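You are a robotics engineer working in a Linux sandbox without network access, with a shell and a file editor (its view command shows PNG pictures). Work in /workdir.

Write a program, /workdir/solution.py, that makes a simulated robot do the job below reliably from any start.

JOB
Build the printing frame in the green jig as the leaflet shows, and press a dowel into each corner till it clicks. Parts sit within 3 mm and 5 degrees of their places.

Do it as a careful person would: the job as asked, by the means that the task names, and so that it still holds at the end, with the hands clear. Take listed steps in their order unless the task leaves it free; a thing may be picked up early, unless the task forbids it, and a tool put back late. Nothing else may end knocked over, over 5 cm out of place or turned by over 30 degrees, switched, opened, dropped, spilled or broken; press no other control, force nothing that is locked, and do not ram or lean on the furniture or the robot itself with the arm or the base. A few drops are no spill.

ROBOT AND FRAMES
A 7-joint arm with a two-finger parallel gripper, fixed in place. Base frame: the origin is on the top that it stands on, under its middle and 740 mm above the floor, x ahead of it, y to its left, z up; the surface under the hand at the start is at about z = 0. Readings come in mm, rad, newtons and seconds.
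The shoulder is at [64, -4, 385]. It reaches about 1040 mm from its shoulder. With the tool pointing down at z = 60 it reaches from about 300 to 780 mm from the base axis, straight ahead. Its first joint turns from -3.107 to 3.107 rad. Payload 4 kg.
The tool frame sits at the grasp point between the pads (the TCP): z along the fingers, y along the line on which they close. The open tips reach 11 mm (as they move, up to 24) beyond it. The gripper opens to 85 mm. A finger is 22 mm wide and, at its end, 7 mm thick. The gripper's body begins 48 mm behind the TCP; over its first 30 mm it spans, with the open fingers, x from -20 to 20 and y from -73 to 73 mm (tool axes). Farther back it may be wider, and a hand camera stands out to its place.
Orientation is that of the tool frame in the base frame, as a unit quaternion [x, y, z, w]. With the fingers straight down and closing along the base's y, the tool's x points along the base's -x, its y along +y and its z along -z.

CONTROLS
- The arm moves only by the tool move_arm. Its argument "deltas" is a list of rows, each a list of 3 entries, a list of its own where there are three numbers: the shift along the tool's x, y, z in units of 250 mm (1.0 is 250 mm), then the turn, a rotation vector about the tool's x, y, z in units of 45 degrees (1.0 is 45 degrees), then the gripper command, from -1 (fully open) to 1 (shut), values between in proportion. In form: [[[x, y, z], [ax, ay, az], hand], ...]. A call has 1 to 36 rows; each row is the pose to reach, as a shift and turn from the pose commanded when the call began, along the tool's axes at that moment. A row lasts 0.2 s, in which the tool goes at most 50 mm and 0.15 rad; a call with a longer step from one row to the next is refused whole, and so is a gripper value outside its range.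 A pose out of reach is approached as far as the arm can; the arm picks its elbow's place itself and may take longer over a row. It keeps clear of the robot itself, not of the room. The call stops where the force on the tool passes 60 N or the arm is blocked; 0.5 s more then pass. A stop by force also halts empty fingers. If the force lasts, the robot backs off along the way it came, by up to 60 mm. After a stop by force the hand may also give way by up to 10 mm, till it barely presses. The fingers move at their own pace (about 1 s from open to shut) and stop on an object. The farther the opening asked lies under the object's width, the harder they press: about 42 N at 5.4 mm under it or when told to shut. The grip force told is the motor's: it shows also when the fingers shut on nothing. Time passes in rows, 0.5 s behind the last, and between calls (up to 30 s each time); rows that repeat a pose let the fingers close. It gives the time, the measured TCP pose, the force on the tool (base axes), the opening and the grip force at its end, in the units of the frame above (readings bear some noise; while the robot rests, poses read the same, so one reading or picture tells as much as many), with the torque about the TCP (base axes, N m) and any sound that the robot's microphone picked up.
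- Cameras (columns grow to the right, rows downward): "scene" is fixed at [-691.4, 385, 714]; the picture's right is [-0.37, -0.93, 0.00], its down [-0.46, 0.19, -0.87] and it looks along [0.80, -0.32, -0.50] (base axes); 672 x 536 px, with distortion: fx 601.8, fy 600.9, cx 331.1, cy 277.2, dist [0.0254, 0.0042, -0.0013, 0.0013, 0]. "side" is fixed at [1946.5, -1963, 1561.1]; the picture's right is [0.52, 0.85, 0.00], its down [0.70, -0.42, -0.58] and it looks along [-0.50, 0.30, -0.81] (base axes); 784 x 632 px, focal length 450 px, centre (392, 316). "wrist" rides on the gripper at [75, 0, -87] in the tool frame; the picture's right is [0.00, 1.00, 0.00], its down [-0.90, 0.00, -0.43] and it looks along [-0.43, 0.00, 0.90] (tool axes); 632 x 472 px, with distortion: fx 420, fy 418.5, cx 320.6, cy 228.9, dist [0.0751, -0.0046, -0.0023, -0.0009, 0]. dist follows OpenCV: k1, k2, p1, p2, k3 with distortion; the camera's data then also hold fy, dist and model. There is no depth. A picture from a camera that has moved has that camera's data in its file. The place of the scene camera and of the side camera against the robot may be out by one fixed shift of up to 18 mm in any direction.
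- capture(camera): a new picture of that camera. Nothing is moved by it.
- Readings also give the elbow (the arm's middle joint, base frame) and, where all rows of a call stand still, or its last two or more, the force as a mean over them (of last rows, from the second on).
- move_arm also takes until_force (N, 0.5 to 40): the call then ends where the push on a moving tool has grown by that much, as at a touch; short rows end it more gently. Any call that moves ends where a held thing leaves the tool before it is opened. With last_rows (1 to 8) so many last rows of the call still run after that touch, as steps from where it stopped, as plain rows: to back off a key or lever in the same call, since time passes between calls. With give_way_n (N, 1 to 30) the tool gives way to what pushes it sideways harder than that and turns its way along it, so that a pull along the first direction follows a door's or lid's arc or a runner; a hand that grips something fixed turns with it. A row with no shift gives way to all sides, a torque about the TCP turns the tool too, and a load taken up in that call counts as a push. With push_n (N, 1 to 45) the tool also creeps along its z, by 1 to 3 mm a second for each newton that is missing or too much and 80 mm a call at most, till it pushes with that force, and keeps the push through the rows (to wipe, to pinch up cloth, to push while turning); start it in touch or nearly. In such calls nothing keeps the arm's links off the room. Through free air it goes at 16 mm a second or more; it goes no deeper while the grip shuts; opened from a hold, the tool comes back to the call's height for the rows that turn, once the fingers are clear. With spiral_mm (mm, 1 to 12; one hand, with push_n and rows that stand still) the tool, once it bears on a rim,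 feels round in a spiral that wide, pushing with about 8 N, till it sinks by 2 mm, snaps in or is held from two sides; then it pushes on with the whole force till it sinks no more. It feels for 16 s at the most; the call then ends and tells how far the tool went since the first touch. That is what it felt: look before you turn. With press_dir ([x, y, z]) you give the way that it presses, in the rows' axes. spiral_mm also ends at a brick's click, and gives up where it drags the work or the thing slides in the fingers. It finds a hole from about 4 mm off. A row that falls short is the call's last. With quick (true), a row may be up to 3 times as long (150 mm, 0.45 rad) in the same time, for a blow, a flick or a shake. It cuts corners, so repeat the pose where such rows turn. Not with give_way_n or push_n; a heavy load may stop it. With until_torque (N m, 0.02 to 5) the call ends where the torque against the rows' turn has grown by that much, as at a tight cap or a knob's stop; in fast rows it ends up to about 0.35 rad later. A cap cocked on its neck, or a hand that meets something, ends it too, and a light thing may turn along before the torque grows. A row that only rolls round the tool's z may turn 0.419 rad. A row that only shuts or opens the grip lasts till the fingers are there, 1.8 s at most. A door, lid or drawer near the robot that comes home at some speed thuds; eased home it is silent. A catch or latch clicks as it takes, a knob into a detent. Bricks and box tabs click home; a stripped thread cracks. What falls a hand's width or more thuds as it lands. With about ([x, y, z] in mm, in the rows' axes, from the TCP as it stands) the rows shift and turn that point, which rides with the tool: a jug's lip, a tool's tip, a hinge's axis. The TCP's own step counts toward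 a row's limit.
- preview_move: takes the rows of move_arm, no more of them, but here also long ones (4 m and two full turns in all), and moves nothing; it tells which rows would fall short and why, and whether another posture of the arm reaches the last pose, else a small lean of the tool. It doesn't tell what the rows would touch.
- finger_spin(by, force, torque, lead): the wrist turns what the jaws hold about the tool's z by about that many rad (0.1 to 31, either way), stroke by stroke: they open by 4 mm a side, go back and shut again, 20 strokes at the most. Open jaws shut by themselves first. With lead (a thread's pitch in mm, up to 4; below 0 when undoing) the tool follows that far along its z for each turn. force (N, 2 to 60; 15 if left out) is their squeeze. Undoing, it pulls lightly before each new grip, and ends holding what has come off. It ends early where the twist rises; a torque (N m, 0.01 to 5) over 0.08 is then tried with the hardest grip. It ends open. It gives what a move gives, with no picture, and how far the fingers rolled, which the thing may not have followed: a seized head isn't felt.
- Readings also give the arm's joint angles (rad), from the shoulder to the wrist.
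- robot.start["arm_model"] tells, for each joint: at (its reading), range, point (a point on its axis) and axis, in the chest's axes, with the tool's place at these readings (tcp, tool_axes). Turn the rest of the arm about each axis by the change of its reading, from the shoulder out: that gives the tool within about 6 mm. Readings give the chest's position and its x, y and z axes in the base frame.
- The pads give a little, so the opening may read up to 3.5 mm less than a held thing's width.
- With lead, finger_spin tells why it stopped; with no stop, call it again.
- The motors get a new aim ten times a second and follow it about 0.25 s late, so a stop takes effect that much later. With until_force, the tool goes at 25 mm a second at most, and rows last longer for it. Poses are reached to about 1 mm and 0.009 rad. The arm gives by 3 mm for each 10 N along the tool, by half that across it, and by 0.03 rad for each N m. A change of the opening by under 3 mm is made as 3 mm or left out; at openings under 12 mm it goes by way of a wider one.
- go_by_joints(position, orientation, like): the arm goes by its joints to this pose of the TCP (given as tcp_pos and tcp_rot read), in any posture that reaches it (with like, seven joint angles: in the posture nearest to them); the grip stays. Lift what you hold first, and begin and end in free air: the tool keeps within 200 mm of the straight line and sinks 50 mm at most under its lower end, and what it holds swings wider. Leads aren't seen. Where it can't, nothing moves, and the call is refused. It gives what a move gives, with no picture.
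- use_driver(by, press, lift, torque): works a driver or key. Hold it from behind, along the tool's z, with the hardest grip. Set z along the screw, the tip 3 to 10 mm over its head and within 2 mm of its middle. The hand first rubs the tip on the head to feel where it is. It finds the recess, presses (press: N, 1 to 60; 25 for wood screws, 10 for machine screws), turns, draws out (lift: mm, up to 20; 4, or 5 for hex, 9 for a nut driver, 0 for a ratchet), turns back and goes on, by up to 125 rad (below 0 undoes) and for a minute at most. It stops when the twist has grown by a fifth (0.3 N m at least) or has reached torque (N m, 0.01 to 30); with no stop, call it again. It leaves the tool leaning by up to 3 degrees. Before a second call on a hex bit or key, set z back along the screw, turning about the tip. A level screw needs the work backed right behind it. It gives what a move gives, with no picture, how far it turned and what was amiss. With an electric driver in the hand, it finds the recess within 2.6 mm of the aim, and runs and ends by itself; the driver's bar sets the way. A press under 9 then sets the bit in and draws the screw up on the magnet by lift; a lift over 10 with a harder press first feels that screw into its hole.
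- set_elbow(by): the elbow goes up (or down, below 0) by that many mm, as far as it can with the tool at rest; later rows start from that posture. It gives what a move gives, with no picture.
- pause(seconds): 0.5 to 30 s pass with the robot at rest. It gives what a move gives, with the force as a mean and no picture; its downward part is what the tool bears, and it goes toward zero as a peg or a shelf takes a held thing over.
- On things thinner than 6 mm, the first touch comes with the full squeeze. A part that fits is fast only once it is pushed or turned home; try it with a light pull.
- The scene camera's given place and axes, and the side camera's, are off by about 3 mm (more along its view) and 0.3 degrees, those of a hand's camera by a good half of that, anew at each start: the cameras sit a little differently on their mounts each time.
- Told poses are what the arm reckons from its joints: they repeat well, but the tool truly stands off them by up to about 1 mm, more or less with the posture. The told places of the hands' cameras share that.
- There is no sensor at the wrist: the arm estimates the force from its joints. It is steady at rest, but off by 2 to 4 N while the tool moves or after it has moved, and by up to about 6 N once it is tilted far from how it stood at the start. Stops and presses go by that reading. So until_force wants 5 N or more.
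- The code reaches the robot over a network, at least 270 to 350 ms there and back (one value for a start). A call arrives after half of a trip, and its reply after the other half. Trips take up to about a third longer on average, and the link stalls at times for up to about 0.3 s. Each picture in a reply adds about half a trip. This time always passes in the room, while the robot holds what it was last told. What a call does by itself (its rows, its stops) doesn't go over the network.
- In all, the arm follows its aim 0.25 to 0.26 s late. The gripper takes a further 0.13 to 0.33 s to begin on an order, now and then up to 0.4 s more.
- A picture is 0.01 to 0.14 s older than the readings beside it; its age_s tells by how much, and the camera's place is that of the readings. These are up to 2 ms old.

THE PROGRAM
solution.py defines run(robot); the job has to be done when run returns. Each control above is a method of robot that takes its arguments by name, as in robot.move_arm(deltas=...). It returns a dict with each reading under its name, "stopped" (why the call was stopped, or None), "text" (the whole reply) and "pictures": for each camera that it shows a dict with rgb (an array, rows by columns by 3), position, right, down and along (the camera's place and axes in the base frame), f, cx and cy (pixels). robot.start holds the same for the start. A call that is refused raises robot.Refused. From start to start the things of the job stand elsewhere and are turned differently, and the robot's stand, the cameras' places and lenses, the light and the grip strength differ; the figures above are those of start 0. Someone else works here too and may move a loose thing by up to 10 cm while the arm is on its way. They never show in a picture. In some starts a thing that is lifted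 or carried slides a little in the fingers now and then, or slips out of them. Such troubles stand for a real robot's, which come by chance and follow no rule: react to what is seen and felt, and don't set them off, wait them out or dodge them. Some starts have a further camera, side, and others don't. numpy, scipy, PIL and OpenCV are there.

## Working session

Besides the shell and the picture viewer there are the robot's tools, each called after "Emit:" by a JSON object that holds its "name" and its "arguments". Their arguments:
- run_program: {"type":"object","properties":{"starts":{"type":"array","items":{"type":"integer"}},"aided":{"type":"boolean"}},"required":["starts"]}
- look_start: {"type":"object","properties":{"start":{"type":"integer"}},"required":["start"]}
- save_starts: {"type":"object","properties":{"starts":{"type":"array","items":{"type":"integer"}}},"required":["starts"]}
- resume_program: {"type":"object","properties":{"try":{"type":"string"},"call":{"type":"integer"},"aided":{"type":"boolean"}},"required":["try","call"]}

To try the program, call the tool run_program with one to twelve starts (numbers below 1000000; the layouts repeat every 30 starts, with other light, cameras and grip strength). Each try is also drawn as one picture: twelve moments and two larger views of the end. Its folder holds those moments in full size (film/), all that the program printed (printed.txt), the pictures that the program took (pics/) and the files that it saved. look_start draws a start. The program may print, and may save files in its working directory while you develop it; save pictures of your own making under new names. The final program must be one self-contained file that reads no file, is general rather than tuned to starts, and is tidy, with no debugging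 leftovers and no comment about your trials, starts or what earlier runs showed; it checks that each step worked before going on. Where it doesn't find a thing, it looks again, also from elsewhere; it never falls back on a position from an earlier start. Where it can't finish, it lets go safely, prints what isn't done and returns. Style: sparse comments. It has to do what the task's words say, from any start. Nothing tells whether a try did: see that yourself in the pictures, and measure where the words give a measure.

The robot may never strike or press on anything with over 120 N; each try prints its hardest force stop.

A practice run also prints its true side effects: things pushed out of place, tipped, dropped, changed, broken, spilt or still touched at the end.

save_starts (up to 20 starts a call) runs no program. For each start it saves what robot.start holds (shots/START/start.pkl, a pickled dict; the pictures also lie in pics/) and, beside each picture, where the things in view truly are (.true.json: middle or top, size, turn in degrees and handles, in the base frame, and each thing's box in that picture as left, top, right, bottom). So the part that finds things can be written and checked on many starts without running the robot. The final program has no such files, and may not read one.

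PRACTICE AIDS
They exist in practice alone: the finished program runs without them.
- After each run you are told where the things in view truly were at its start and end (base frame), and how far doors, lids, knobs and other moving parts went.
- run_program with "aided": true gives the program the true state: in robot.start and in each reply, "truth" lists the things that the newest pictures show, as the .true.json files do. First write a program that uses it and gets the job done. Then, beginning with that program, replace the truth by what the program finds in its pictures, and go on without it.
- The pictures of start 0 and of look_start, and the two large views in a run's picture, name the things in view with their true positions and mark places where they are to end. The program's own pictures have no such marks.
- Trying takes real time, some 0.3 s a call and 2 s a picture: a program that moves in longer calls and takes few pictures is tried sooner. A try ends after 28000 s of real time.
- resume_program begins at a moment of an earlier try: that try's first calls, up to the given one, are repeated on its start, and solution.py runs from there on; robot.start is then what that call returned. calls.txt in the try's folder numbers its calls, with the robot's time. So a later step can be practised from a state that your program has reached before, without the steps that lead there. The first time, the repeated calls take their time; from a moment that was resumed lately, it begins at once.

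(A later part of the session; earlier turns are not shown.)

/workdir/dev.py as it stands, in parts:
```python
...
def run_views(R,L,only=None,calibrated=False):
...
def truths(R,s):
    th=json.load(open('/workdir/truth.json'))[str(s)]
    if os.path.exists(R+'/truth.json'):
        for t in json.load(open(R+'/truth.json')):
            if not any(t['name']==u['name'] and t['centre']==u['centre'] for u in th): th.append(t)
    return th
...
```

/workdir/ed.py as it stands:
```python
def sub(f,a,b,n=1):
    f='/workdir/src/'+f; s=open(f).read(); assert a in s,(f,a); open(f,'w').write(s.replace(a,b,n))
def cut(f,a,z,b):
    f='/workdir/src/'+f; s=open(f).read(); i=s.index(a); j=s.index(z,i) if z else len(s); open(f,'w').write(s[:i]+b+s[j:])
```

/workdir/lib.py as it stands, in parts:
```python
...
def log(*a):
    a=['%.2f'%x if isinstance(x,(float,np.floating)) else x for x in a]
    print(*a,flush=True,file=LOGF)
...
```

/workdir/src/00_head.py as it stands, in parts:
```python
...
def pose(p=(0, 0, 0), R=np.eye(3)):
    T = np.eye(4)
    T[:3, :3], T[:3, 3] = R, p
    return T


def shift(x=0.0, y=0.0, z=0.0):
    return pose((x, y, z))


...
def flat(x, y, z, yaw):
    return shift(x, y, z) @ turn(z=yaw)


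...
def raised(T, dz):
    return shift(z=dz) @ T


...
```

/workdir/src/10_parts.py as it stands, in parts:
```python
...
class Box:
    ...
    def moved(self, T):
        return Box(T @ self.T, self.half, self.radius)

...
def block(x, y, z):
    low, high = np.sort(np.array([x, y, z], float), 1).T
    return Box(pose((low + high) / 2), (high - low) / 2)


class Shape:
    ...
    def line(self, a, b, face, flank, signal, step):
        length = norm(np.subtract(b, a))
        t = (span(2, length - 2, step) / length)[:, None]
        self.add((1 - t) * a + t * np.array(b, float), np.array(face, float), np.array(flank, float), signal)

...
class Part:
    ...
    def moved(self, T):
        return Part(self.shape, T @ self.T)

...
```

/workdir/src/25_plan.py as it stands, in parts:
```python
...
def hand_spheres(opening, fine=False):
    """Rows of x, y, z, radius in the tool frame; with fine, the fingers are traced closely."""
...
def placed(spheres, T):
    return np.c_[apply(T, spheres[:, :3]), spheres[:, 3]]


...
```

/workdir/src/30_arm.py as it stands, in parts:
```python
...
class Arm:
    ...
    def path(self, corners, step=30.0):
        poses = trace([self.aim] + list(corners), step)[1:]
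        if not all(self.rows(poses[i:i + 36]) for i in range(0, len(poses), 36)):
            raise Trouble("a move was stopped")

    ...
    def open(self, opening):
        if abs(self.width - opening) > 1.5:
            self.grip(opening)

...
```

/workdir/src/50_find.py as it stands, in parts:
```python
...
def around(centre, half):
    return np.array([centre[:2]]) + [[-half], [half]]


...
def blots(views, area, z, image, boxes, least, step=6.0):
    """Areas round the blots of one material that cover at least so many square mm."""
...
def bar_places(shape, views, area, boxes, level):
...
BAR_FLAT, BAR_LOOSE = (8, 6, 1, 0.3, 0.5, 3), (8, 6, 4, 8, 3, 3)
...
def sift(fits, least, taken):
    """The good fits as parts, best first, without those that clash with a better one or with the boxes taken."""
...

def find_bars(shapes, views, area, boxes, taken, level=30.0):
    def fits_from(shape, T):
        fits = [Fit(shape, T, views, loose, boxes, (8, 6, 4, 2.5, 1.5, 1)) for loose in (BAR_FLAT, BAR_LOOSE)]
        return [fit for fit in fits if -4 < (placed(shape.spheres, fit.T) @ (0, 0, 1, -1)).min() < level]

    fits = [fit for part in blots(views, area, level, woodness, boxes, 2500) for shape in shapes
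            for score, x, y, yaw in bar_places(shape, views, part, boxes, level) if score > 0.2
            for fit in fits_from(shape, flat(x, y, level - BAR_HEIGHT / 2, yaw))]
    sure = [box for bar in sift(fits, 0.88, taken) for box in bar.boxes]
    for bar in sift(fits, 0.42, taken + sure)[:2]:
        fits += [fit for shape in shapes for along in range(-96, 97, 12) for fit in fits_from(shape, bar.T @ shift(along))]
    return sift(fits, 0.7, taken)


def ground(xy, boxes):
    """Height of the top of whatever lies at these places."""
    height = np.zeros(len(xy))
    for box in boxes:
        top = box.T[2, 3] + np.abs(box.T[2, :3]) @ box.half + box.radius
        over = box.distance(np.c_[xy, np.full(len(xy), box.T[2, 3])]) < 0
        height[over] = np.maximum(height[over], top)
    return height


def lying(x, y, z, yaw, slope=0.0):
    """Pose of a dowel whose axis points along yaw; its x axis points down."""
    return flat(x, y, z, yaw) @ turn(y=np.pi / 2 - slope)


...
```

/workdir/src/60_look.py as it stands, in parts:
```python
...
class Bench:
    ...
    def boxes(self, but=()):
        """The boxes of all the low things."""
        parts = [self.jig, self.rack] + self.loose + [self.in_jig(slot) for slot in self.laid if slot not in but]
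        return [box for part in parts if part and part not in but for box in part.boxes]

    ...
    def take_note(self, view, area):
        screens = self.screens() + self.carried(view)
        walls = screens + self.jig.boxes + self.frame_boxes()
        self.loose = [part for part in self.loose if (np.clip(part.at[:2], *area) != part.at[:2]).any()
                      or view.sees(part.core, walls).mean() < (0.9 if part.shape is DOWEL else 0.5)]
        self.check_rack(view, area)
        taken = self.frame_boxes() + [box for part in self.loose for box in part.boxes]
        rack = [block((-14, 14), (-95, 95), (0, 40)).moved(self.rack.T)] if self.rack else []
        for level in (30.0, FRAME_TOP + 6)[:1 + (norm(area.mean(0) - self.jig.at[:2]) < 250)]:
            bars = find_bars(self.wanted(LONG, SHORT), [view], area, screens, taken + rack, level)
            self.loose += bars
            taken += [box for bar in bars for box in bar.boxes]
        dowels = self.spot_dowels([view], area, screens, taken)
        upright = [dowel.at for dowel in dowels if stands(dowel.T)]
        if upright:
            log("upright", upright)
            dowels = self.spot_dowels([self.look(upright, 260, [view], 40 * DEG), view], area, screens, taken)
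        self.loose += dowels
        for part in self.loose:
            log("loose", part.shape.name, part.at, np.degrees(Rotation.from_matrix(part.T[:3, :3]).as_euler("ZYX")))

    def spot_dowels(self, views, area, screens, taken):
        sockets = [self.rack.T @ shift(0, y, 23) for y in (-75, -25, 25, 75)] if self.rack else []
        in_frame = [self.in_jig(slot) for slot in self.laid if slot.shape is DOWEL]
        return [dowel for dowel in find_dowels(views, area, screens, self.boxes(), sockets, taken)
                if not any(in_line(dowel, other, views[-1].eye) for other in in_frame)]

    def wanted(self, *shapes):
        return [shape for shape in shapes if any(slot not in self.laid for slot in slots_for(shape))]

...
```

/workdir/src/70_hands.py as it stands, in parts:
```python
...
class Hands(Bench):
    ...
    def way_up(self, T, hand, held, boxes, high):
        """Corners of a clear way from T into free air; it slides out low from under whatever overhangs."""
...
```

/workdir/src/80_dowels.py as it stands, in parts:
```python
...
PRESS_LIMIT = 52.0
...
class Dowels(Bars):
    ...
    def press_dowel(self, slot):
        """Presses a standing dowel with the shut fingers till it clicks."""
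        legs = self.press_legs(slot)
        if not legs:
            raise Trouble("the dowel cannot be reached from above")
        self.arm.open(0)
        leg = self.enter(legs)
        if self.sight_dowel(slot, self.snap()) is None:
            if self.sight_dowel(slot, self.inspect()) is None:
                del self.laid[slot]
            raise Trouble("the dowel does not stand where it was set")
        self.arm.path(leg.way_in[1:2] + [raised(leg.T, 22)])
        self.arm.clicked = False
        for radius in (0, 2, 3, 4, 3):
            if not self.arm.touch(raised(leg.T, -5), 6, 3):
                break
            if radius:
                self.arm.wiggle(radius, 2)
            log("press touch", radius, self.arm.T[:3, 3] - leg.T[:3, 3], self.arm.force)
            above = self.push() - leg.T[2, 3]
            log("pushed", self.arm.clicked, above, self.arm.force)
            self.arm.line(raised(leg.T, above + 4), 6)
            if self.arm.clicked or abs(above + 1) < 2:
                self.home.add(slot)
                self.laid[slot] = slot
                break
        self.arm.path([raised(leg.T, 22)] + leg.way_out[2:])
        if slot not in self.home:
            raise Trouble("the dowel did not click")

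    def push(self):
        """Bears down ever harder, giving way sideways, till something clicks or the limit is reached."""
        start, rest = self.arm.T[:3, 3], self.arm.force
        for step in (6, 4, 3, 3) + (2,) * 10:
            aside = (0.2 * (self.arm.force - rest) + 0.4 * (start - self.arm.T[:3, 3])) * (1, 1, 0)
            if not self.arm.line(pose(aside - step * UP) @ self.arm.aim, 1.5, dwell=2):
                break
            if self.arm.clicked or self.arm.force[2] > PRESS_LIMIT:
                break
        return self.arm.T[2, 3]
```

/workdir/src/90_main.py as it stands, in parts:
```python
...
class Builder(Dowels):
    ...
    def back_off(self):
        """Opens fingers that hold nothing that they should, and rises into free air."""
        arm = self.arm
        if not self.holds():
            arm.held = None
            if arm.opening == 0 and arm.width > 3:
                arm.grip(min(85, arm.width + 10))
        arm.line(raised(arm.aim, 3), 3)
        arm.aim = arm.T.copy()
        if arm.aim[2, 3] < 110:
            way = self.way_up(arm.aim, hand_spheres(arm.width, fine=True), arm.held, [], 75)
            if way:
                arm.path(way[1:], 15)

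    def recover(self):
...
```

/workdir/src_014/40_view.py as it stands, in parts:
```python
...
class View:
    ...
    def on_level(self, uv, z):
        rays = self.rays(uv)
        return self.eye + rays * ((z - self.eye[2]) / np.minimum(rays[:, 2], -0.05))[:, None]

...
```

```bash
cd /workdir; cat > e1.py <<'E'
from ed import *
s=open('src/50_find.py').read()
i=s.index('def ground(xy'); j=s.index('def lying(')
g=s[i:j]; s=s[:i]+s[j:]
i=s.index('def find_bars('); j=s.index('def lying(')
s=s[:i]+g+'''def find_bars(shapes, views, area, screens, boxes, taken):
    """Bars that lie on the table, on the boxes or on each other."""
    def rests(fit):
        spheres = placed(fit.shape.spheres, fit.T)
        return -6 < (spheres[:, 2] - spheres[:, 3] - ground(spheres[:, :2], boxes + under)).min() < 13

    def fits_from(shape, T):
        fits = [Fit(shape, T, views, loose, screens, (8, 6, 4, 2.5, 1.5, 1)) for loose in (BAR_FLAT, BAR_LOOSE)]
        return list(filter(rests, fits))

    found = []
    for level in (BOARD + BAR_HEIGHT, FRAME_TOP + 6):
        under = [box for bar in sift(found, 0.7, taken) for box in bar.boxes]
        fits = [fit for part in blots(views, area, level, woodness, screens, 2500) for shape in shapes
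                for score, x, y, yaw in bar_places(shape, views, part, screens, level) if score > 0.2
                for fit in fits_from(shape, flat(x, y, level - BAR_HEIGHT / 2, yaw))]
        sure = [box for bar in sift(found + fits, 0.88, taken) for box in bar.boxes]
        found += fits + [fit for bar in sift(fits, 0.42, taken + sure)[:2] for shape in shapes
                         for along in range(-96, 97, 12) for fit in fits_from(shape, bar.T @ shift(along))]
    return sift(found, 0.7, taken)


'''+s[j:]
open('src/50_find.py','w').write(s)
cut('60_look.py','        for level in (30.0, FRAME_TOP + 6)','        dowels = self.spot_dowels([view]','''        bars = find_bars(self.wanted(LONG, SHORT), [view], area, screens, self.boxes(), taken + rack)
        self.loose += bars
        taken += [box for bar in bars for box in bar.boxes]
''')
sub('80_dowels.py','for radius in (0, 2, 3, 4, 3):','for radius in (0, 3, 4, 5, 4):')
sub('80_dowels.py','above = self.push() - leg.T[2, 3]','above = self.push(leg.T[2, 3])')
cut('80_dowels.py','    def push(self):',None,'''    def push(self, home):
        """Bears down ever harder, giving way sideways, till it clicks. Gives the tool's height over home.

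        A dowel that stays high stands on the rim of the lower hole, and is not forced.
        """
        start, rest = self.arm.T[:3, 3], self.arm.force
        for step in (6, 4, 3, 3) + (2,) * 10:
            aside = (0.2 * (self.arm.force - rest) + 0.4 * (start - self.arm.T[:3, 3])) * (1, 1, 0)
            if not self.arm.line(pose(aside - step * UP) @ self.arm.aim, 1.5, dwell=2):
                break
            if self.arm.clicked or self.arm.force[2] > (PRESS_LIMIT if self.arm.T[2, 3] < home + 7 else 30):
                break
        return self.arm.T[2, 3] - home
''')
sub('90_main.py','''        arm.line(raised(arm.aim, 3), 3)
        arm.aim = arm.T.copy()
        if arm.aim[2, 3] < 110:
            way = self.way_up(arm.aim, hand_spheres(arm.width, fine=True), arm.held, [], 75)
            if way:
                arm.path(way[1:], 15)
''','''        arm.line(raised(arm.T, 3), 3)
        if arm.aim[2, 3] < 110:
            way = self.way_up(arm.aim, hand_spheres(arm.width, fine=True), arm.held, [], 75)
            if way:
                arm.path(way[1:], 15)
''')
sub('90_main.py','if arm.opening == 0 and arm.width > 3:','if arm.opening == 0:')
E
python3 e1.py; python3 -c "exec(open('lib.py').read())"
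cat > t12.py <<'E'
exec(open('lib.py').read()); from dev import *
L=globals(); import sys
for run,s in (('021',5),('021',6),('021',20),('021',4),('021',2)):
    R=f'runs/{run}_start{s}'; lines=open(R+'/log.txt').read().split('\n')
    idx=[];n=0
    for l in lines:
        if l.startswith('VIEW'): n=int(l.split()[1])
        if l.startswith('====='): break
        if l.startswith('loose') and n not in idx: idx.append(n)
    cam,V=run_views(R,L,only=idx,calibrated=True); th=truths(R,s)
    t=[x for x in th if x['name']=='frame jig'][0]; jig=Part(JIG,flat(*t['centre'][:2],0,t['yaw']*DEG))
    t=[x for x in th if x['name']=='dowel board'][0]; rack=Part(RACK,flat(*t['centre'][:2],0,t['yaw']*DEG)@shift(-65))
    print(s,[(x['name'][:5],x['centre']) for x in th if 'frame bar' in x['name']])
    LOGF=open('/dev/null','w')
    for i in idx:
        v=V[i]; c=v.on_level([(316,160)],15)[0]; t0=time.time()
        bars=find_bars([LONG,SHORT],[v],around(c,270),STAND,jig.boxes+rack.boxes,[block((-14,14),(-95,95),(0,40)).moved(rack.T)])
        print('  ',i,'%.1fs'%(time.time()-t0),[(b.shape.name[:5],b.at.round(0).tolist()) for b in bars])
E
python3 t12.py
```

```text
Traceback (most recent call last):
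  File "/workdir/t12.py", line 12, in <module>
    t=[x for x in th if x['name']=='dowel board'][0]; rack=Part(RACK,flat(*t['centre'][:2],0,t['yaw']*DEG)@shift(-65))
      ~~~~~~~~~~~~~~~~~~~~~~~~~~~~~~~~~~~~~~~~~~~^^^
IndexError: list index out of range
```

```bash
cd /workdir; ls; wc -l src/*.py; cat main_dev.py; cat lib.py; cat L.sh
```

```text
L.sh
dev.py
e1.py
ed.py
exp_common.py
lay.py
lib.py
main_bars.py
main_dev.py
main_full.py
mont.py
o1.txt
o2.txt
pics
px.npz
runs
shots
solution.py
src
src_014
start0
t1.py
t10.py
t11.py
t12.py
t2.py
t3.py
t4.py
t5.py
t6.py
t7.py
t8.py
t9.py
truth.json
v
   106 src/00_head.py
   200 src/10_parts.py
    83 src/20_kin.py
   178 src/25_plan.py
   113 src/30_arm.py
   119 src/40_view.py
   120 src/45_fit.py
   348 src/50_find.py
   216 src/60_look.py
   181 src/70_hands.py
   151 src/75_bars.py
   272 src/80_dowels.py
   155 src/90_main.py
  2242 total
exec(open('/workdir/lib.py').read())
def run(robot):
    global LOGF
    LOGF=open('log.txt','w'); t=time.time()
    b=Builder(Counted(robot))
    try: b.build()
    except Trouble as why: print('Stopped:',why)
    LOGF.close(); T=[l[8:].strip() for l in open('log.txt') if l.startswith('TROUBLE')]
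    print('missing',len(b.missing()),'troubles',T[:6],len(T),'real %d s'%(time.time()-t))
import glob,time,json,os
for _f in sorted(glob.glob('/workdir/src/*.py')):
    exec(compile(open(_f).read(),_f,'exec'))
np.set_printoptions(precision=2,suppress=True,linewidth=200)
LOGF=None; VIEWS=[]
def log(*a):
    a=['%.2f'%x if isinstance(x,(float,np.floating)) else x for x in a]
    print(*a,flush=True,file=LOGF)
def note_view(v):
    VIEWS.append(dict(opening=float(v.opening),mount=v.camera.mount.tolist(),error=v.camera.error.tolist(),tool=v.tool.tolist()))
    json.dump(VIEWS,open('views.json','w')); log('VIEW',len(VIEWS),v.tool[:3,3],'axis',v.tool[:3,2],'w',v.opening)
def extras(r):
    return {k:v for k,v in r.items() if k not in ('stopped','text','clock','tcp_pos','tcp_rot','wrist_force','moment','width','grasp_force','joint angles','elbow','chest position','chest axes','truth','pictures','mean force',"joints allow a turn about the tool's z of")} or ''

import pickle,types
class Counted:
    def __init__(s,robot,base=0): s._r=robot; s.calls=base; s.start=robot.start; s.Refused=robot.Refused
    def __getattr__(s,k):
        f=getattr(s._r,k)
        def g(**kw):
            s.calls+=1; return f(**kw)
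        return g
SHAPES={'long bar':LONG,'short bar':SHORT,'dowel':DOWEL}
def save_state(b,name):
    a=b.arm; pp=lambda p:(p.shape.name,p.T)
    pickle.dump(dict(start=b.robot.start,calls=b.robot.calls,error=b.camera.error,greys=b.camera.greys,leaflet=b.leaflet.T,room=[(x.T,x.half,x.radius) for x in b.planner.room],
      jig=b.jig.T,rack=b.rack and b.rack.T,laid=[(SLOTS.index(k),v.T) for k,v in b.laid.items()],loose=[pp(p) for p in b.loose],aim=a.aim,opening=a.opening,reply=a.reply,
      held=a.held and (pp(a.held),a.held.width)),open('state_%s.pkl'%name,'wb'))
    log('STATE',name,'call',b.robot.calls)
def load_state(cls,robot,f):
    d=pickle.load(open(f,'rb')); r=Counted(robot,d['calls']); r.start=d['start']; b=cls(r); a=b.arm
    b.camera.error=d['error']; b.camera.greys=d['greys']; b.leaflet=Part(LEAFLET,d['leaflet']); b.planner.room=[Box(*x) for x in d['room']]
    b.jig=Part(JIG,d['jig']); b.rack=None if d['rack'] is None else Part(RACK,d['rack']); b.laid={SLOTS[k]:Part(SLOTS[k].shape,T) for k,T in d['laid']}
    b.loose=[Part(SHAPES[n],T) for n,T in d['loose']]; a.note(d['reply']); a.aim=d['aim']; a.opening=d['opening']
    if d['held']: a.held=Held(SHAPES[d['held'][0][0]],inv(d['held'][0][1]),d['held'][1])
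    return b
def resumed(cls,robot,f,calls=None,opening=None):
    now=robot.start; b=load_state(cls,robot,f)
    if calls: b.robot.calls=calls; b.arm.note(now); b.arm.aim=b.arm.T.copy(); b.arm.opening=b.arm.width if opening is None else opening
    return b
def truth(b,name='',cam='scene'):
    r=b.robot.capture(camera=cam)
    for t in r.get('truth',[]):
        if name in t['name']: log('    TRUE',t['name'],t['centre'],t['yaw'],t['tilt'],t.get('foot_top_z'))
#!/bin/bash
# usage: L.sh run start [tail] [a]   (a: with arm lines)
F='sift|VIEW|^   \.'; [ -n "$4" ] && F='sift|VIEW'
grep -v -E "$F" runs/$(printf %03d $1)_start$2/log.txt | sed -e "s/{'stopped in row.*//" -e 's/stopped in row/row/' -e 's/the force on the tool changed.*/TOUCH/' -e 's/np.float64//g' -e 's/array//g' -e 's/  */ /g' -e 's/\[ /[/g' -e 's/ \]/]/g' | cut -c1-170 | uniq | tail -n ${3:-40}
```

```bash
cd /workdir; cat src/00_head.py src/10_parts.py src/20_kin.py src/25_plan.py src/30_arm.py
```

```text
"""Builds the printing frame in the jig: two long bars, two short bars, four dowels.

Lengths are in mm and angles in rad. A pose is a 4 x 4 matrix in the base frame.
"""
import copy
from functools import lru_cache

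import cv2
import numpy as np
from scipy import ndimage
from scipy.spatial.transform import Rotation

UP = np.array([0.0, 0.0, 1.0])
DEG = np.pi / 180


class Trouble(Exception):
    """A step did not work out."""


# ---------------------------------------------------------------- geometry

def norm(v):
    return np.linalg.norm(v, axis=-1)


def unit(v):
    v = np.asarray(v, float)
    return v / np.maximum(norm(v), 1e-12)[..., None]


def wrap(a, period=2 * np.pi):
    return (a + period / 2) % period - period / 2


def pose(p=(0, 0, 0), R=np.eye(3)):
    T = np.eye(4)
    T[:3, :3], T[:3, 3] = R, p
    return T


def shift(x=0.0, y=0.0, z=0.0):
    return pose((x, y, z))


def turn(x=0.0, y=0.0, z=0.0):
    return pose(R=Rotation.from_rotvec([x, y, z]).as_matrix())


def flat(x, y, z, yaw):
    return shift(x, y, z) @ turn(z=yaw)


def inv(T):
    return pose(-T[:3, :3].T @ T[:3, 3], T[:3, :3].T)


def apply(T, points):
    return np.asarray(points, float) @ T[:3, :3].T + T[:3, 3]


def rotvec(T):
    return Rotation.from_matrix(T[:3, :3]).as_rotvec()


def heading(T):
    return np.arctan2(T[1, 0], T[0, 0])


def levelled(T):
    return flat(T[0, 3], T[1, 3], 0, heading(T))


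def raised(T, dz):
    return shift(z=dz) @ T


def blend(A, B, t):
    R = A[:3, :3] @ Rotation.from_rotvec(t * rotvec(inv(A) @ B)).as_matrix()
    return pose((1 - t) * A[:3, 3] + t * B[:3, 3], R)


def grid(*axes):
    return np.stack(np.meshgrid(*axes, indexing="ij"), -1).reshape(-1, len(axes))


def span(a, b, step):
    return np.linspace(a, b, max(2, int(np.ceil(abs(b - a) / step)) + 1))


def ramp(x, zero, one):
    return np.clip((x - zero) / (one - zero), 0, 1)


def box_distance(points, centre, half):
    d = np.abs(points - centre) - half
    return norm(np.maximum(d, 0)) + np.minimum(d.max(-1), 0)


def rod(a, b, radius, step):
    t = span(0, 1, step / max(norm(np.subtract(b, a)), 1e-6))[:, None]
    return np.c_[(1 - t) * a + t * np.array(b, float), np.full(len(t), radius)]


DOWNWARD = turn(x=np.pi)


# ---------------------------------------------------------------- parts

DECK, STOP_TOP = 21.0, 31.0
BAR_WIDTH, BAR_HEIGHT, LAP = 28.0, 24.0, 28.5
HOLE_RADIUS = 5.15
BAR_LEVEL = 32.9
FRAME_TOP = BAR_LEVEL + BAR_HEIGHT / 2
DOWEL_LENGTH, DOWEL_RADIUS = 34.0, 5.0
DOWEL_TOP = 57.5
BOARD = 6.0
LEAFLET_SLOPE = 55 * DEG

# Weights of red, green and blue that make a material stand out from what lies beside it.
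GREEN, RED, PALE, WOOD, BRIGHT = (-2, 2, 0), (1, -0.2, 0), (1.2, 0, -0.4), (1.5, 0, -1.5), (0.3, 0.4, 0.3)
PINK = (3, -3.6, 0.3)


class Box:
    """A box with rounded edges, for collisions and lines of sight."""

    def __init__(self, T, half, radius=0.0):
        self.T, self.half, self.radius = T, np.array(half, float), radius

    def moved(self, T):
        return Box(T @ self.T, self.half, self.radius)

    def distance(self, points):
        return box_distance((points - self.T[:3, 3]) @ self.T[:3, :3], 0, self.half) - self.radius

    def hides(self, eye, points):
        R, half = self.T[:3, :3], self.half + 0.8 * self.radius - 0.2
        origin, ray = (eye - self.T[:3, 3]) @ R, (points - eye) @ R + 1e-9
        a, b = (-half - origin) / ray, (half - origin) / ray
        near, far = np.minimum(a, b).max(-1), np.maximum(a, b).min(-1)
        return (near < far) & (near < 1) & (far > 0)


def block(x, y, z):
    low, high = np.sort(np.array([x, y, z], float), 1).T
    return Box(pose((low + high) / 2), (high - low) / 2)


class Shape:
    """A part in its own frame: its boxes, and points along the edges of its faces."""

    def __init__(self, *boxes):
        self.boxes = list(boxes)
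        self.edges = np.zeros((0, 5, 3))
        self.outline, self.worth = np.zeros(0, bool), np.zeros(0)

    def add(self, points, face, flank, signal, outline=False):
        along = unit(np.cross(face, flank))
        rows = np.stack(np.broadcast_arrays(points, along, face, flank, np.array(signal, float)), 1)
        self.edges = np.r_[self.edges, rows]
        self.outline = np.r_[self.outline, np.full(len(rows), outline)]
        self.worth = np.r_[self.worth, np.ones(len(rows))]

    def line(self, a, b, face, flank, signal, step):
        length = norm(np.subtract(b, a))
        t = (span(2, length - 2, step) / length)[:, None]
        self.add((1 - t) * a + t * np.array(b, float), np.array(face, float), np.array(flank, float), signal)

    def rim(self, corners, z, signal, step):
        """The edges of a top face, with its corners given counter-clockwise."""
        corners = np.c_[corners, np.full(len(corners), z)]
        for a, b in zip(corners, np.roll(corners, -1, 0)):
            self.line(a, b, UP, unit(np.cross(b - a, UP)), signal, step)

    def hole(self, x, y, z, radius):
        ring = circle(20)
        self.add((x, y, z) + radius * ring, UP, -ring, PALE)


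def circle(n, phase=0.0):
    a = (np.arange(n) + phase) * 2 * np.pi / n
    return np.c_[np.cos(a), np.sin(a), np.zeros(n)]


def rectangle(x, y):
    (a, b), (c, d) = sorted(x), sorted(y)
    return np.array([(a, c), (b, c), (b, d), (a, d)], float)


def jig_shape():
    shape = Shape(block((-175, 175), (-125, 125), (0, DECK - 1)), block((-170, 170), (-120, 120), (0, DECK)))
    shape.rim(rectangle((-175, 175), (-125, 125)), DECK - 1, GREEN, 8)
    angle = np.array([(158, 108), (129, 108), (129, 101), (151, 101), (151, 79), (158, 79)]) - 0.2
    for u, v in grid([-1, 1], [-1, 1]):
        inner = (80 * u, 100 * u), (63.2 * v, 71.2 * v)
        shape.rim((angle * (u, v))[::u * v], STOP_TOP, RED, 2.5)
        shape.rim(rectangle(*inner), 29, RED, 2.5)
        for x, y in (inner, ((129 * u, 158 * u), (101 * v, 108 * v)), ((151 * u, 158 * u), (79 * v, 108 * v))):
            shape.boxes.append(block(x, y, (DECK, STOP_TOP)))
    return shape


def bar_shape(length, laps_up):
    end, side, top = length / 2, BAR_WIDTH / 2, BAR_HEIGHT / 2
    shoulder, full = end - LAP, top if not laps_up else -top
    shape = Shape(block((-end, end), (-side, side), (0, full)), block((-shoulder, shoulder), (-side, side), (0, -full)))
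    shape.length, shape.hole_at = length, end - side
    shape.name = "long bar" if laps_up else "short bar"
    shape.spheres = np.concatenate([rod((-x + 6, y, z), (x - 6, y, z), 6, 12) for y in (-8, 8)
                                    for x, z in ((end, full / 2), (shoulder, -full / 2))])
    reach = shoulder if laps_up else end
    shape.rim(rectangle((-reach, reach), (-side, side)), top, PALE, 3.5)
    for s in (-1, 1):
        shape.hole(s * shape.hole_at, 0, 0 if laps_up else top, HOLE_RADIUS)
        if laps_up:
            shape.line((s * end, -side, 0), (s * end, side, 0), UP, (s, 0, 0), PALE, 3.5)
            for y in (-side, side):
                shape.line((s * shoulder, y, 0), (s * end, y, 0), UP, (0, np.sign(y), 0), PALE, 3.5)
    shape.worth[np.abs(shape.edges[:, 3, 0]) > 0.01] = 2.5
    return shape


def dowel_shape():
    end, r, chamfer = DOWEL_LENGTH / 2, DOWEL_RADIUS, 1.0
    shape = Shape(Box(np.eye(4), (0, 0, end - 4), r))
    shape.name, shape.length = "dowel", DOWEL_LENGTH
    shape.spheres = rod((r - end) * UP, (end - r) * UP, r, 5)
    ring, left, right = circle(24), circle(24, -0.5), circle(24, 0.5)
    for z in span(2 - end, end - 2, 2):
        shape.add(r * ring + z * UP, left, right, PINK, True)
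        shape.add(r * ring + z * UP, right, left, PINK, True)
    for s in (-1, 1):
        axis = np.tile(s * UP, (24, 1))
        bevel = unit(ring + axis)
        for points, a, b in (((r - chamfer) * ring + end * axis, axis, bevel),
                             (r * ring + (end - chamfer) * axis, bevel, ring)):
            shape.add(points, a, b, PINK, True)
            shape.add(points, b, a, PINK, True)
    return shape


def rack_shape():
    """The rack, with the board that it stands on."""
    shape = Shape(block((-25, 155), (-115, 115), (0, BOARD)), block((-14, 14), (-95, 95), (BOARD, 18)))
    shape.rim(rectangle((-25, 155), (-115, 115)), BOARD, WOOD, 8)
    shape.rim(rectangle((-14, 14), (-95, 95)), 18, WOOD, 5)
    for y in (-75, -25, 25, 75):
        shape.hole(0, y, 18, 5.5)
    return shape


def leaflet_shape():
    shape = Shape(block((-210, 210), (-157, 157), (-162, 0)))
    shape.rim(rectangle((-210, 210), (-157, 157)), 0, BRIGHT, 12)
    return shape


JIG, RACK, LEAFLET, DOWEL = jig_shape(), rack_shape(), leaflet_shape(), dowel_shape()
LONG, SHORT = bar_shape(300, True), bar_shape(200, False)


class Part:
    def __init__(self, shape, T, views=()):
        self.shape, self.T, self.views = shape, T, list(views)

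    def moved(self, T):
        return Part(self.shape, T @ self.T)

    @property
    def at(self):
        return self.T[:3, 3]

    @property
    def boxes(self):
        return [box.moved(self.T) for box in self.shape.boxes]

    @property
    def core(self):
        """Points along the middle of a bar or dowel."""
        along = span(-0.4, 0.4, 0.1)[:, None] * self.shape.length
        if self.shape is DOWEL:
            return apply(self.T, along * UP)
        return apply(self.T, np.r_[along * (1, 0, 0) + 4 * UP, along * (1, 0, 0) - 4 * UP])


def joined(parts):
    """One shape made of several parts."""
    shape = Shape(*[box for part in parts for box in part.boxes])
    for part in parts:
        edges = part.shape.edges.copy()
        edges[:, :4] = edges[:, :4] @ part.T[:3, :3].T
        edges[:, 0] += part.at
        shape.edges = np.r_[shape.edges, edges]
        shape.outline, shape.worth = np.r_[shape.outline, part.shape.outline], np.r_[shape.worth, part.shape.worth]
    return shape


# The places of the parts in the jig's frame, in the leaflet's order.
SLOTS = ([Part(LONG, shift(0, v, BAR_LEVEL)) for v in (-86, 86)]
         + [Part(SHORT, flat(u, 0, BAR_LEVEL, np.pi / 2)) for u in (-136, 136)]
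         + [Part(DOWEL, shift(u, v, DOWEL_TOP - DOWEL_LENGTH / 2)) for u, v in grid([-136, 136], [-86, 86])])


def slots_for(shape):
    return [slot for slot in SLOTS if slot.shape is shape]

# ---------------------------------------------------------------- kinematics

class Kinematics:
    """The arm as a chain of screw axes, taken at its upright zero posture."""

    def __init__(self, start):
        model = start["arm_model"]
        self.low, self.high = np.array(model["range"], float).T
        T = pose(start["chest position"], np.array(start["chest axes"], float).T)
        axes, points = [], []
        for axis, point, at in zip(model["axis"], model["point"], model["at"]):
            axes.append(T[:3, :3] @ unit(axis))
            points.append(apply(T, point))
            T = T @ pose(point) @ turn(*(-at * unit(axis))) @ inv(pose(point))
        self.axes, self.points = np.array(axes), np.array(points)
        tool = Rotation.from_matrix(np.array(model["tool_axes"], float).T).as_matrix()
        self.tool = T @ pose(model["tcp"], tool)
        self.skews = np.array([np.cross(np.eye(3), a) for a in self.axes])
        heights = self.points[:, 2]
        self.shoulder = np.r_[self.points[0, :2], heights[1]]
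        self.upper, self.fore = heights[3] - heights[1], heights[5] - heights[3]
        self.hand = self.tool[2, 3] - heights[5]

    def forward(self, q):
        """Tool poses, joint points and joint axes for rows of joint angles."""
        q = np.atleast_2d(q)
        R, t = np.tile(np.eye(3), (len(q), 1, 1)), np.zeros((len(q), 3))
        points, axes = [], []
        for K, point, axis, a in zip(self.skews, self.points, self.axes, q.T[:, :, None, None]):
            points.append(R @ point + t)
            axes.append(R @ axis)
            R = R @ (np.eye(3) + np.sin(a) * K + (1 - np.cos(a)) * (K @ K))
            t = points[-1] - R @ point
        T = np.tile(np.eye(4), (len(q), 1, 1))
        T[:, :3, :3], T[:, :3, 3] = R, t
        return T @ self.tool, np.stack(points, 1), np.stack(axes, 1)

    def settle(self, q, goal, rounds=6):
        """Least joint change that brings each row of q to the goal; also whether it got there."""
        q = np.array(np.atleast_2d(q), float)
        for k in range(rounds + 1):
            T, points, axes = self.forward(q)
            spin = Rotation.from_matrix(goal[:3, :3] @ T[:, :3, :3].transpose(0, 2, 1)).as_rotvec()
            error = np.c_[goal[:3, 3] - T[:, :3, 3], 300 * spin]
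            if k == rounds or norm(error).max() < 0.05:
                return q, norm(error) < 0.5
            J = np.concatenate([np.cross(axes, T[:, None, :3, 3] - points), 300 * axes], 2)
            gram = J.transpose(0, 2, 1) @ J + 9 * np.eye(6)
            q += np.clip((J @ np.linalg.solve(gram, error[..., None]))[..., 0], -0.3, 0.3)

    def slack(self, q):
        """Room to the nearest joint limit."""
        return np.minimum(q - self.low, self.high - q).min(-1)

    def postures(self, goal, swivels=np.arange(-75, 76, 15) * DEG):
        """Elbow-up postures that reach the goal."""
        line = goal[:3, 3] - self.hand * goal[:3, 2] - self.shoulder
        d = norm(line)
        bend = (d * d - self.upper ** 2 - self.fore ** 2) / (2 * self.upper * self.fore)
        if not np.cos(self.high[3]) < bend < np.cos(0.25):
            return np.zeros((0, 7))
        line /= d
        top = unit(UP - line * line[2])
        out = np.outer(np.cos(swivels), top) + np.outer(np.sin(swivels), np.cross(line, top))
        along = (self.upper ** 2 + d * d - self.fore ** 2) / (2 * d)
        elbow = along * line + np.sqrt(self.upper ** 2 - along ** 2) * out
        q = np.zeros((len(swivels), 7))
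        q[:, 0] = np.arctan2(elbow[:, 1], elbow[:, 0])
        q[:, 1] = np.arccos(elbow[:, 2] / self.upper)
        back = np.cos(q[:, 0] - np.arctan2(line[1], line[0])) < -0.3
        q[back, 0], q[back, 1] = wrap(q[back, 0] + np.pi), -q[back, 1]
        fore = Rotation.from_euler("ZY", q[:, :2]).inv().apply(d * line - elbow)
        q[:, 2], q[:, 3] = -np.arctan2(fore[:, 1], fore[:, 0]), np.arccos(bend)
        arm = Rotation.from_euler("ZY", q[:, :2]) * Rotation.from_euler("ZY", q[:, 2:4] * [-1, 1])
        W = arm.inv().as_matrix() @ goal[:3, :3] @ self.tool[:3, :3].T
        q[:, 4] = -np.arctan2(W[:, 1, 2], W[:, 0, 2])
        q[:, 5] = np.arccos(np.clip(W[:, 2, 2], -1, 1))
        q[:, 6] = -np.arctan2(W[:, 2, 1], -W[:, 2, 0])
        flipped = q * [1, 1, 1, 1, 1, -1, 1] + [0, 0, 0, 0, np.pi, 0, np.pi]
        q, there = self.settle(wrap(np.r_[q, flipped]), goal)
        return q[there & (self.slack(q) > 0.03)]


# ---------------------------------------------------------------- collisions and routes

PLATE = block((-90, 123), (-128, 221), (73, 103))
COLUMN = Box(shift(60, 0, 250), (0, 0, 150), 50)
STAND = [PLATE, block((-70, 130), (-95, 95), (0, 75)), Box(shift(-59, 169, 500), (0, 0, 400), 29),
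         Box(shift(-57, 169, 105), (40, 40, 8), 6), block((-90, 30), (115, 215), (790, 910))]
ARM_FLOOR, HAND_FLOOR = 60.0, 36.0


def tip_reach(opening):
    return np.interp(opening, [0, 14, 20, 30, 40, 60, 85], [24.2, 24.5, 24.4, 23.7, 22.4, 18.9, 11.0])


@lru_cache(maxsize=64)
def hand_spheres(opening, fine=False):
    """Rows of x, y, z, radius in the tool frame; with fine, the fingers are traced closely."""
    y, tip = opening / 2, tip_reach(opening)
    if fine:
        pad = grid(span(-11, 11, 3.7), [y, y + 7.3], tip - np.array([0, 3, 6, 10, 14, 19, 25, 31]))
        back = grid([-8, 0, 8], [y + 13.5], tip - np.array([8, 14, 22, 30]))
        finger = [np.c_[np.r_[pad, back], np.zeros(len(pad) + len(back))]]
    else:
        finger = [rod((0, y + 4, tip - 8), (0, y + 6, tip - 30), 14, 12)]
    finger += [rod((x, y + 7, tip - 46), (x, 14, -70), 9, 12) for x in (-11, 11)]
    finger += [rod((0, y + 24, tip - 48), (0, 57, -72 - opening / 6), 12, 12)]
    finger += [rod((60, 12, -150), (60, 32, -150), 22, 20), rod((-42, 9, -98), (-42, 9, -108), 22, 20)]
    finger = np.concatenate(finger)
    body = [rod((0, 0, -105), (0, 0, -250), 41, 25), rod((0, -25, -72), (0, 25, -72), 24, 25),
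            rod((82, -6, -99), (82, 6, -99), 20, 20)]
    return np.concatenate([finger, finger * [1, -1, 1, 1]] + body)


def placed(spheres, T):
    return np.c_[apply(T, spheres[:, :3]), spheres[:, 3]]


def load_spheres(held):
    return placed(held.shape.spheres, held.T) if held else np.zeros((0, 4))


def swept(spheres, poses):
    poses = np.asarray(poses)
    moved = np.tile(spheres, (len(poses), 1, 1))
    moved[..., :3] = spheres[:, :3] @ poses[:, :3, :3].transpose(0, 2, 1) + poses[:, None, :3, 3]
    return moved


def clearance(spheres, boxes, floor=0.0):
    """Least distance from each set of spheres to the boxes and the floor."""
    points, radii = spheres[..., :3], spheres[..., 3]
    distance = points[..., 2] - floor
    low, high = points.reshape(-1, 3).min(0), points.reshape(-1, 3).max(0)
    for box in boxes:
        if box_distance(box.T[:3, 3], (low + high) / 2, (high - low) / 2) < norm(box.half) + box.radius + 90:
            distance = np.minimum(distance, box.distance(points))
    return (distance - radii).min(-1)


class Planner:
    """Finds postures and joint routes that keep the arm, the hand and its load clear."""

    def __init__(self, kinematics):
        self.kin = kinematics
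        self.room, self.things = [], []
        self.random = np.random.default_rng(0)

    def fixed(self):
        return STAND + [COLUMN] + self.room

    def arm_gap(self, points):
        def link(a, b, steps, radii):
            t = np.array(steps)[:, None]
            centres = (1 - t) * points[:, None, a] + t * points[:, None, b]
            return np.concatenate([centres, np.tile(np.array(radii)[:, None], (len(points), 1, 1))], -1)
        upper = link(1, 3, np.linspace(0.2, 1, 9), [52] * 7 + [60, 66])
        fore = link(3, 5, np.linspace(0.15, 1, 8), [58, 50, 46, 44, 44, 46, 52, 58])
        return np.minimum(clearance(upper, STAND + self.room, ARM_FLOOR),
                          clearance(fore, self.fixed(), ARM_FLOOR))

    def gap(self, q, load):
        T, points, _ = self.kin.forward(q)
        return np.minimum(self.arm_gap(points), clearance(swept(load, T), self.fixed() + self.things, HAND_FLOOR))

    def follow(self, poses, q=None):
        """First and last postures of the ways to trace all the poses, with their costs, best first."""
        first = self.kin.postures(poses[0]) if q is None else np.atleast_2d(q)
        q, cost, alive = first, np.zeros(len(first)), np.arange(len(first))
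        for T in poses:
            if not len(alive):
                break
            before = q
            q, there = self.kin.settle(q, T)
            slack, gap = self.kin.slack(q), self.arm_gap(self.kin.forward(q)[1])
            good = there & (slack > 0.05) & (gap > 14) & (q[:, 3] > 0.3) & (np.abs(q - before).max(1) < 0.7)
            strain = (0.5 * np.abs(q[:, 2]) + 6 * np.maximum(0, 0.3 - slack) + np.maximum(0, 50 - gap) / 15
                      + 6 * np.maximum(0, 0.4 - np.abs(q[:, 5])) + 4 * np.maximum(0, 0.7 - q[:, 3]))
            q, alive, cost = q[good], alive[good], np.maximum(cost, strain)[good]
        order = np.argsort(cost)
        return first[alive][order], q[order], cost[order]

    def passable(self, a, b, load, margin):
        n = int(np.abs(b - a).sum() / 0.035) + 2
        t = np.linspace(0, 1, n)[:, None]
        q = a + t * (b - a)
        if n > 16 and self.gap(q[4:-4:6], load).min() < min(margin):
            return False
        sweep = np.abs(b - a).sum()
        need = np.minimum(margin[1], np.minimum(margin[0] + 40 * sweep * t[:, 0], margin[2] + 40 * sweep * (1 - t[:, 0])))
        return bool((self.gap(q, load) >= need).all())

    def level_path(self, start, goal, rise):
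        """Waypoints on the straight joint move, shifted so that the tool keeps its height or rises by so much."""
        t = np.linspace(0, 1, 2 + int(np.abs(goal - start).max() / 0.9 + (rise > 0)))[:, None]
        path = start + t * (goal - start)
        T = self.kin.forward(path)[0]
        for k in range(1, len(path) - 1):
            T[k, 2, 3] = (1 - t[k, 0]) * T[0, 2, 3] + t[k, 0] * T[-1, 2, 3] + rise
            q, there = self.kin.settle(path[k], T[k])
            if there[0] and self.kin.slack(q[0]) > 0.05:
                path[k] = q[0]
        return list(path)

    def route(self, start, goal, load, margin=22.0):
        """Joint waypoints from start to goal, or None."""
        def free(a, b):
            ends = np.minimum(self.gap(np.array([a, b]), load) - 1, margin)
            return self.passable(a, b, load, (ends[0], margin, ends[1]))

        for rise in (0, 25, 60, 120, 200):
            path = self.level_path(start, goal, rise)
            if all(free(a, b) for a, b in zip(path, path[1:])):
                return path[1:]
        nodes, parents, sides = [start, goal], [None, None], [0, 1]
        low, high = np.minimum(start, goal), np.maximum(start, goal)
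        for k in range(500):
            spread = np.array([0.3, 0.3, 0.5, 0.3, 0.3, 0.3, 0.3]) * min(0.4 + k / 40, 3)
            t = self.random.choice([0, 1, self.random.random(), self.random.random()])
            q = start + t * (goal - start) + self.random.normal(size=7) * spread
            if k % 3 == 2:
                q = self.random.uniform(low - spread, high + spread)
            q[1] -= self.random.uniform(0, 0.5)
            q = np.clip(q, self.kin.low + 0.15, self.kin.high - 0.15)
            if self.gap(q, load)[0] < margin + 5:
                continue
            links = []
            for side in (0, 1):
                near = sorted((i for i in range(len(nodes)) if sides[i] == side), key=lambda i: norm(nodes[i] - q))
                links.append(next((i for i in near[:2] if free(nodes[i], q)), None))
            if None not in links:
                halves = [[], []]
                for half, i in zip(halves, links):
                    while i is not None:
                        half.append(nodes[i])
                        i = parents[i]
                return self.tighten(halves[0][::-1] + [q] + halves[1], free)[1:]
            for side, i in enumerate(links):
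                if i is not None:
                    nodes.append(q), parents.append(i), sides.append(side)
        return None

    @staticmethod
    def tighten(path, free):
        for _ in range(3):
            i = 1
            while i < len(path) - 1:
                before, after = path[i - 1], path[i + 1]
                if free(before, after):
                    del path[i]
                    continue
                for joints in ([0, 1, 2, 3, 4, 5, 6], [4, 5, 6], [0, 2]):
                    q = path[i].copy()
                    q[joints] += 0.4 * ((before + after) / 2 - q)[joints]
                    if free(before, q) and free(q, after):
                        path[i] = q
                i += 1
        return path


# ---------------------------------------------------------------- arm

class Arm:
    """Absolute moves on top of the robot's relative ones."""

    def __init__(self, robot):
        self.robot = robot
        self.kin = Kinematics(robot.start)
        self.planner = Planner(self.kin)
        self.held, self.clicked = None, False
        self.note(robot.start)
        self.opening = min(self.width, 85.0)
        self.aim = self.T.copy()

    def note(self, reply):
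        self.reply = reply
        self.T = pose(reply["tcp_pos"], Rotation.from_quat(reply["tcp_rot"]).as_matrix())
        self.q = np.array(reply["joint angles"], float)
        self.width, self.force = reply["width"], np.array(reply["wrist_force"], float)
        self.stopped = reply["stopped"]
        log("   .", reply["clock"], self.T[:3, 3], self.T[:3, 2], "F", self.force, "w", self.width, (self.stopped or "")[:70], extras(reply))
        self.clicked |= any(sound in str(reply.get("heard")) for sound in ("snap", "click"))
        if self.stopped:
            self.aim = self.T.copy()
        if self.held and "left the tool" in (self.stopped or ""):
            raise Trouble("the " + self.held.shape.name + " slipped out of the fingers")

    def spheres(self):
        return np.r_[hand_spheres(self.width), load_spheres(self.held)]

    def rows(self, poses, **options):
        start = self.aim
        steps = [inv(start) @ T for T in poses]
        hand = float(np.clip(1 - self.opening / 42.5, -1, 1))
        deltas = [[(D[:3, 3] / 250).tolist(), (rotvec(D) / (np.pi / 4)).tolist(), hand] for D in steps]
        self.note(self.robot.move_arm(deltas=deltas, **options))
        if self.stopped and "row's line" in self.stopped:
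            self.aim = min(trace([start] + poses, 0.2), key=lambda T: norm(T[:3, 3] - self.T[:3, 3])).copy()
        elif not self.stopped:
            self.aim = poses[-1].copy()
        return not self.stopped

    def line(self, goal, step=30.0, dwell=0, **options):
        """Straight move; False where it was stopped."""
        poses = between(self.aim, goal, step) + [goal] * dwell
        return all(self.rows(poses[i:i + 36], **options) for i in range(0, len(poses), 36))

    def path(self, corners, step=30.0):
        poses = trace([self.aim] + list(corners), step)[1:]
        if not all(self.rows(poses[i:i + 36]) for i in range(0, len(poses), 36)):
            raise Trouble("a move was stopped")

    def touch(self, goal, force, step=5.0):
        """Moves toward the goal until something pushes back; True where something did."""
        direction = unit(goal[:3, 3] - self.aim[:3, 3])
        for _ in range(4):
            before = self.T[:3, 3]
            if self.line(goal, step, until_force=force):
                return False
            if "changed" not in self.stopped or (self.T[:3, 3] - before) @ direction < 1.5:
                return True
            if -self.force @ direction > 0.5 * force + 3:
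                return True
        return True

    def wiggle(self, radius, depth):
        """Circles ever wider while bearing down lightly, so that a part which sits on an edge drops in."""
        centre, radii = raised(self.aim, -depth), np.minimum(np.linspace(0.4, 1.2, 24), 1) * radius
        self.rows([pose(side) @ centre for side in radii[:, None] * np.tile(circle(8), (3, 1))] + [centre])

    def grip(self, opening):
        self.opening = opening
        self.rows([self.aim])

    def open(self, opening):
        if abs(self.width - opening) > 1.5:
            self.grip(opening)

    def go(self, goal, q):
        """Goes by a planned joint route to the posture q at the goal; False where there is no way."""
        route = self.planner.route(self.q, q, self.spheres())
        if route is None:
            return False
        poses = list(self.kin.forward(route)[0][:-1]) + [goal]
        return all(self.swing(self.q, corner, T) for corner, T in zip(route, poses))

    def swing(self, start, q, T):
        """A straight joint move, in parts where it is long or the robot refuses it whole."""
        size = np.abs(q - start).max()
        if size < 1.1:
            try:
                self.note(self.robot.go_by_joints(position=T[:3, 3].tolist(), like=q.tolist(),
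                                                  orientation=Rotation.from_matrix(T[:3, :3]).as_quat().tolist()))
            except self.robot.Refused as why:
                log("refused", why, size, q)
                if size < 0.15:
                    return self.line(T) and np.abs(self.q - q).max() < 0.3
            else:
                self.aim = self.T.copy() if self.stopped else T.copy()
                return not self.stopped and np.abs(self.q - q).max() < 0.3
        half = (start + q) / 2
        return self.swing(start, half, self.kin.forward(half)[0][0]) and self.swing(half, q, T)


def between(A, B, step):
    D = inv(A) @ B
    n = int(max(1, np.ceil(norm(D[:3, 3]) / step), np.ceil(norm(rotvec(D)) / min(0.12, step / 150))))
    return [blend(A, B, i / n) for i in range(1, n + 1)]


def trace(corners, step):
    return corners[:1] + [T for A, B in zip(corners, corners[1:]) for T in between(A, B, step)]
```

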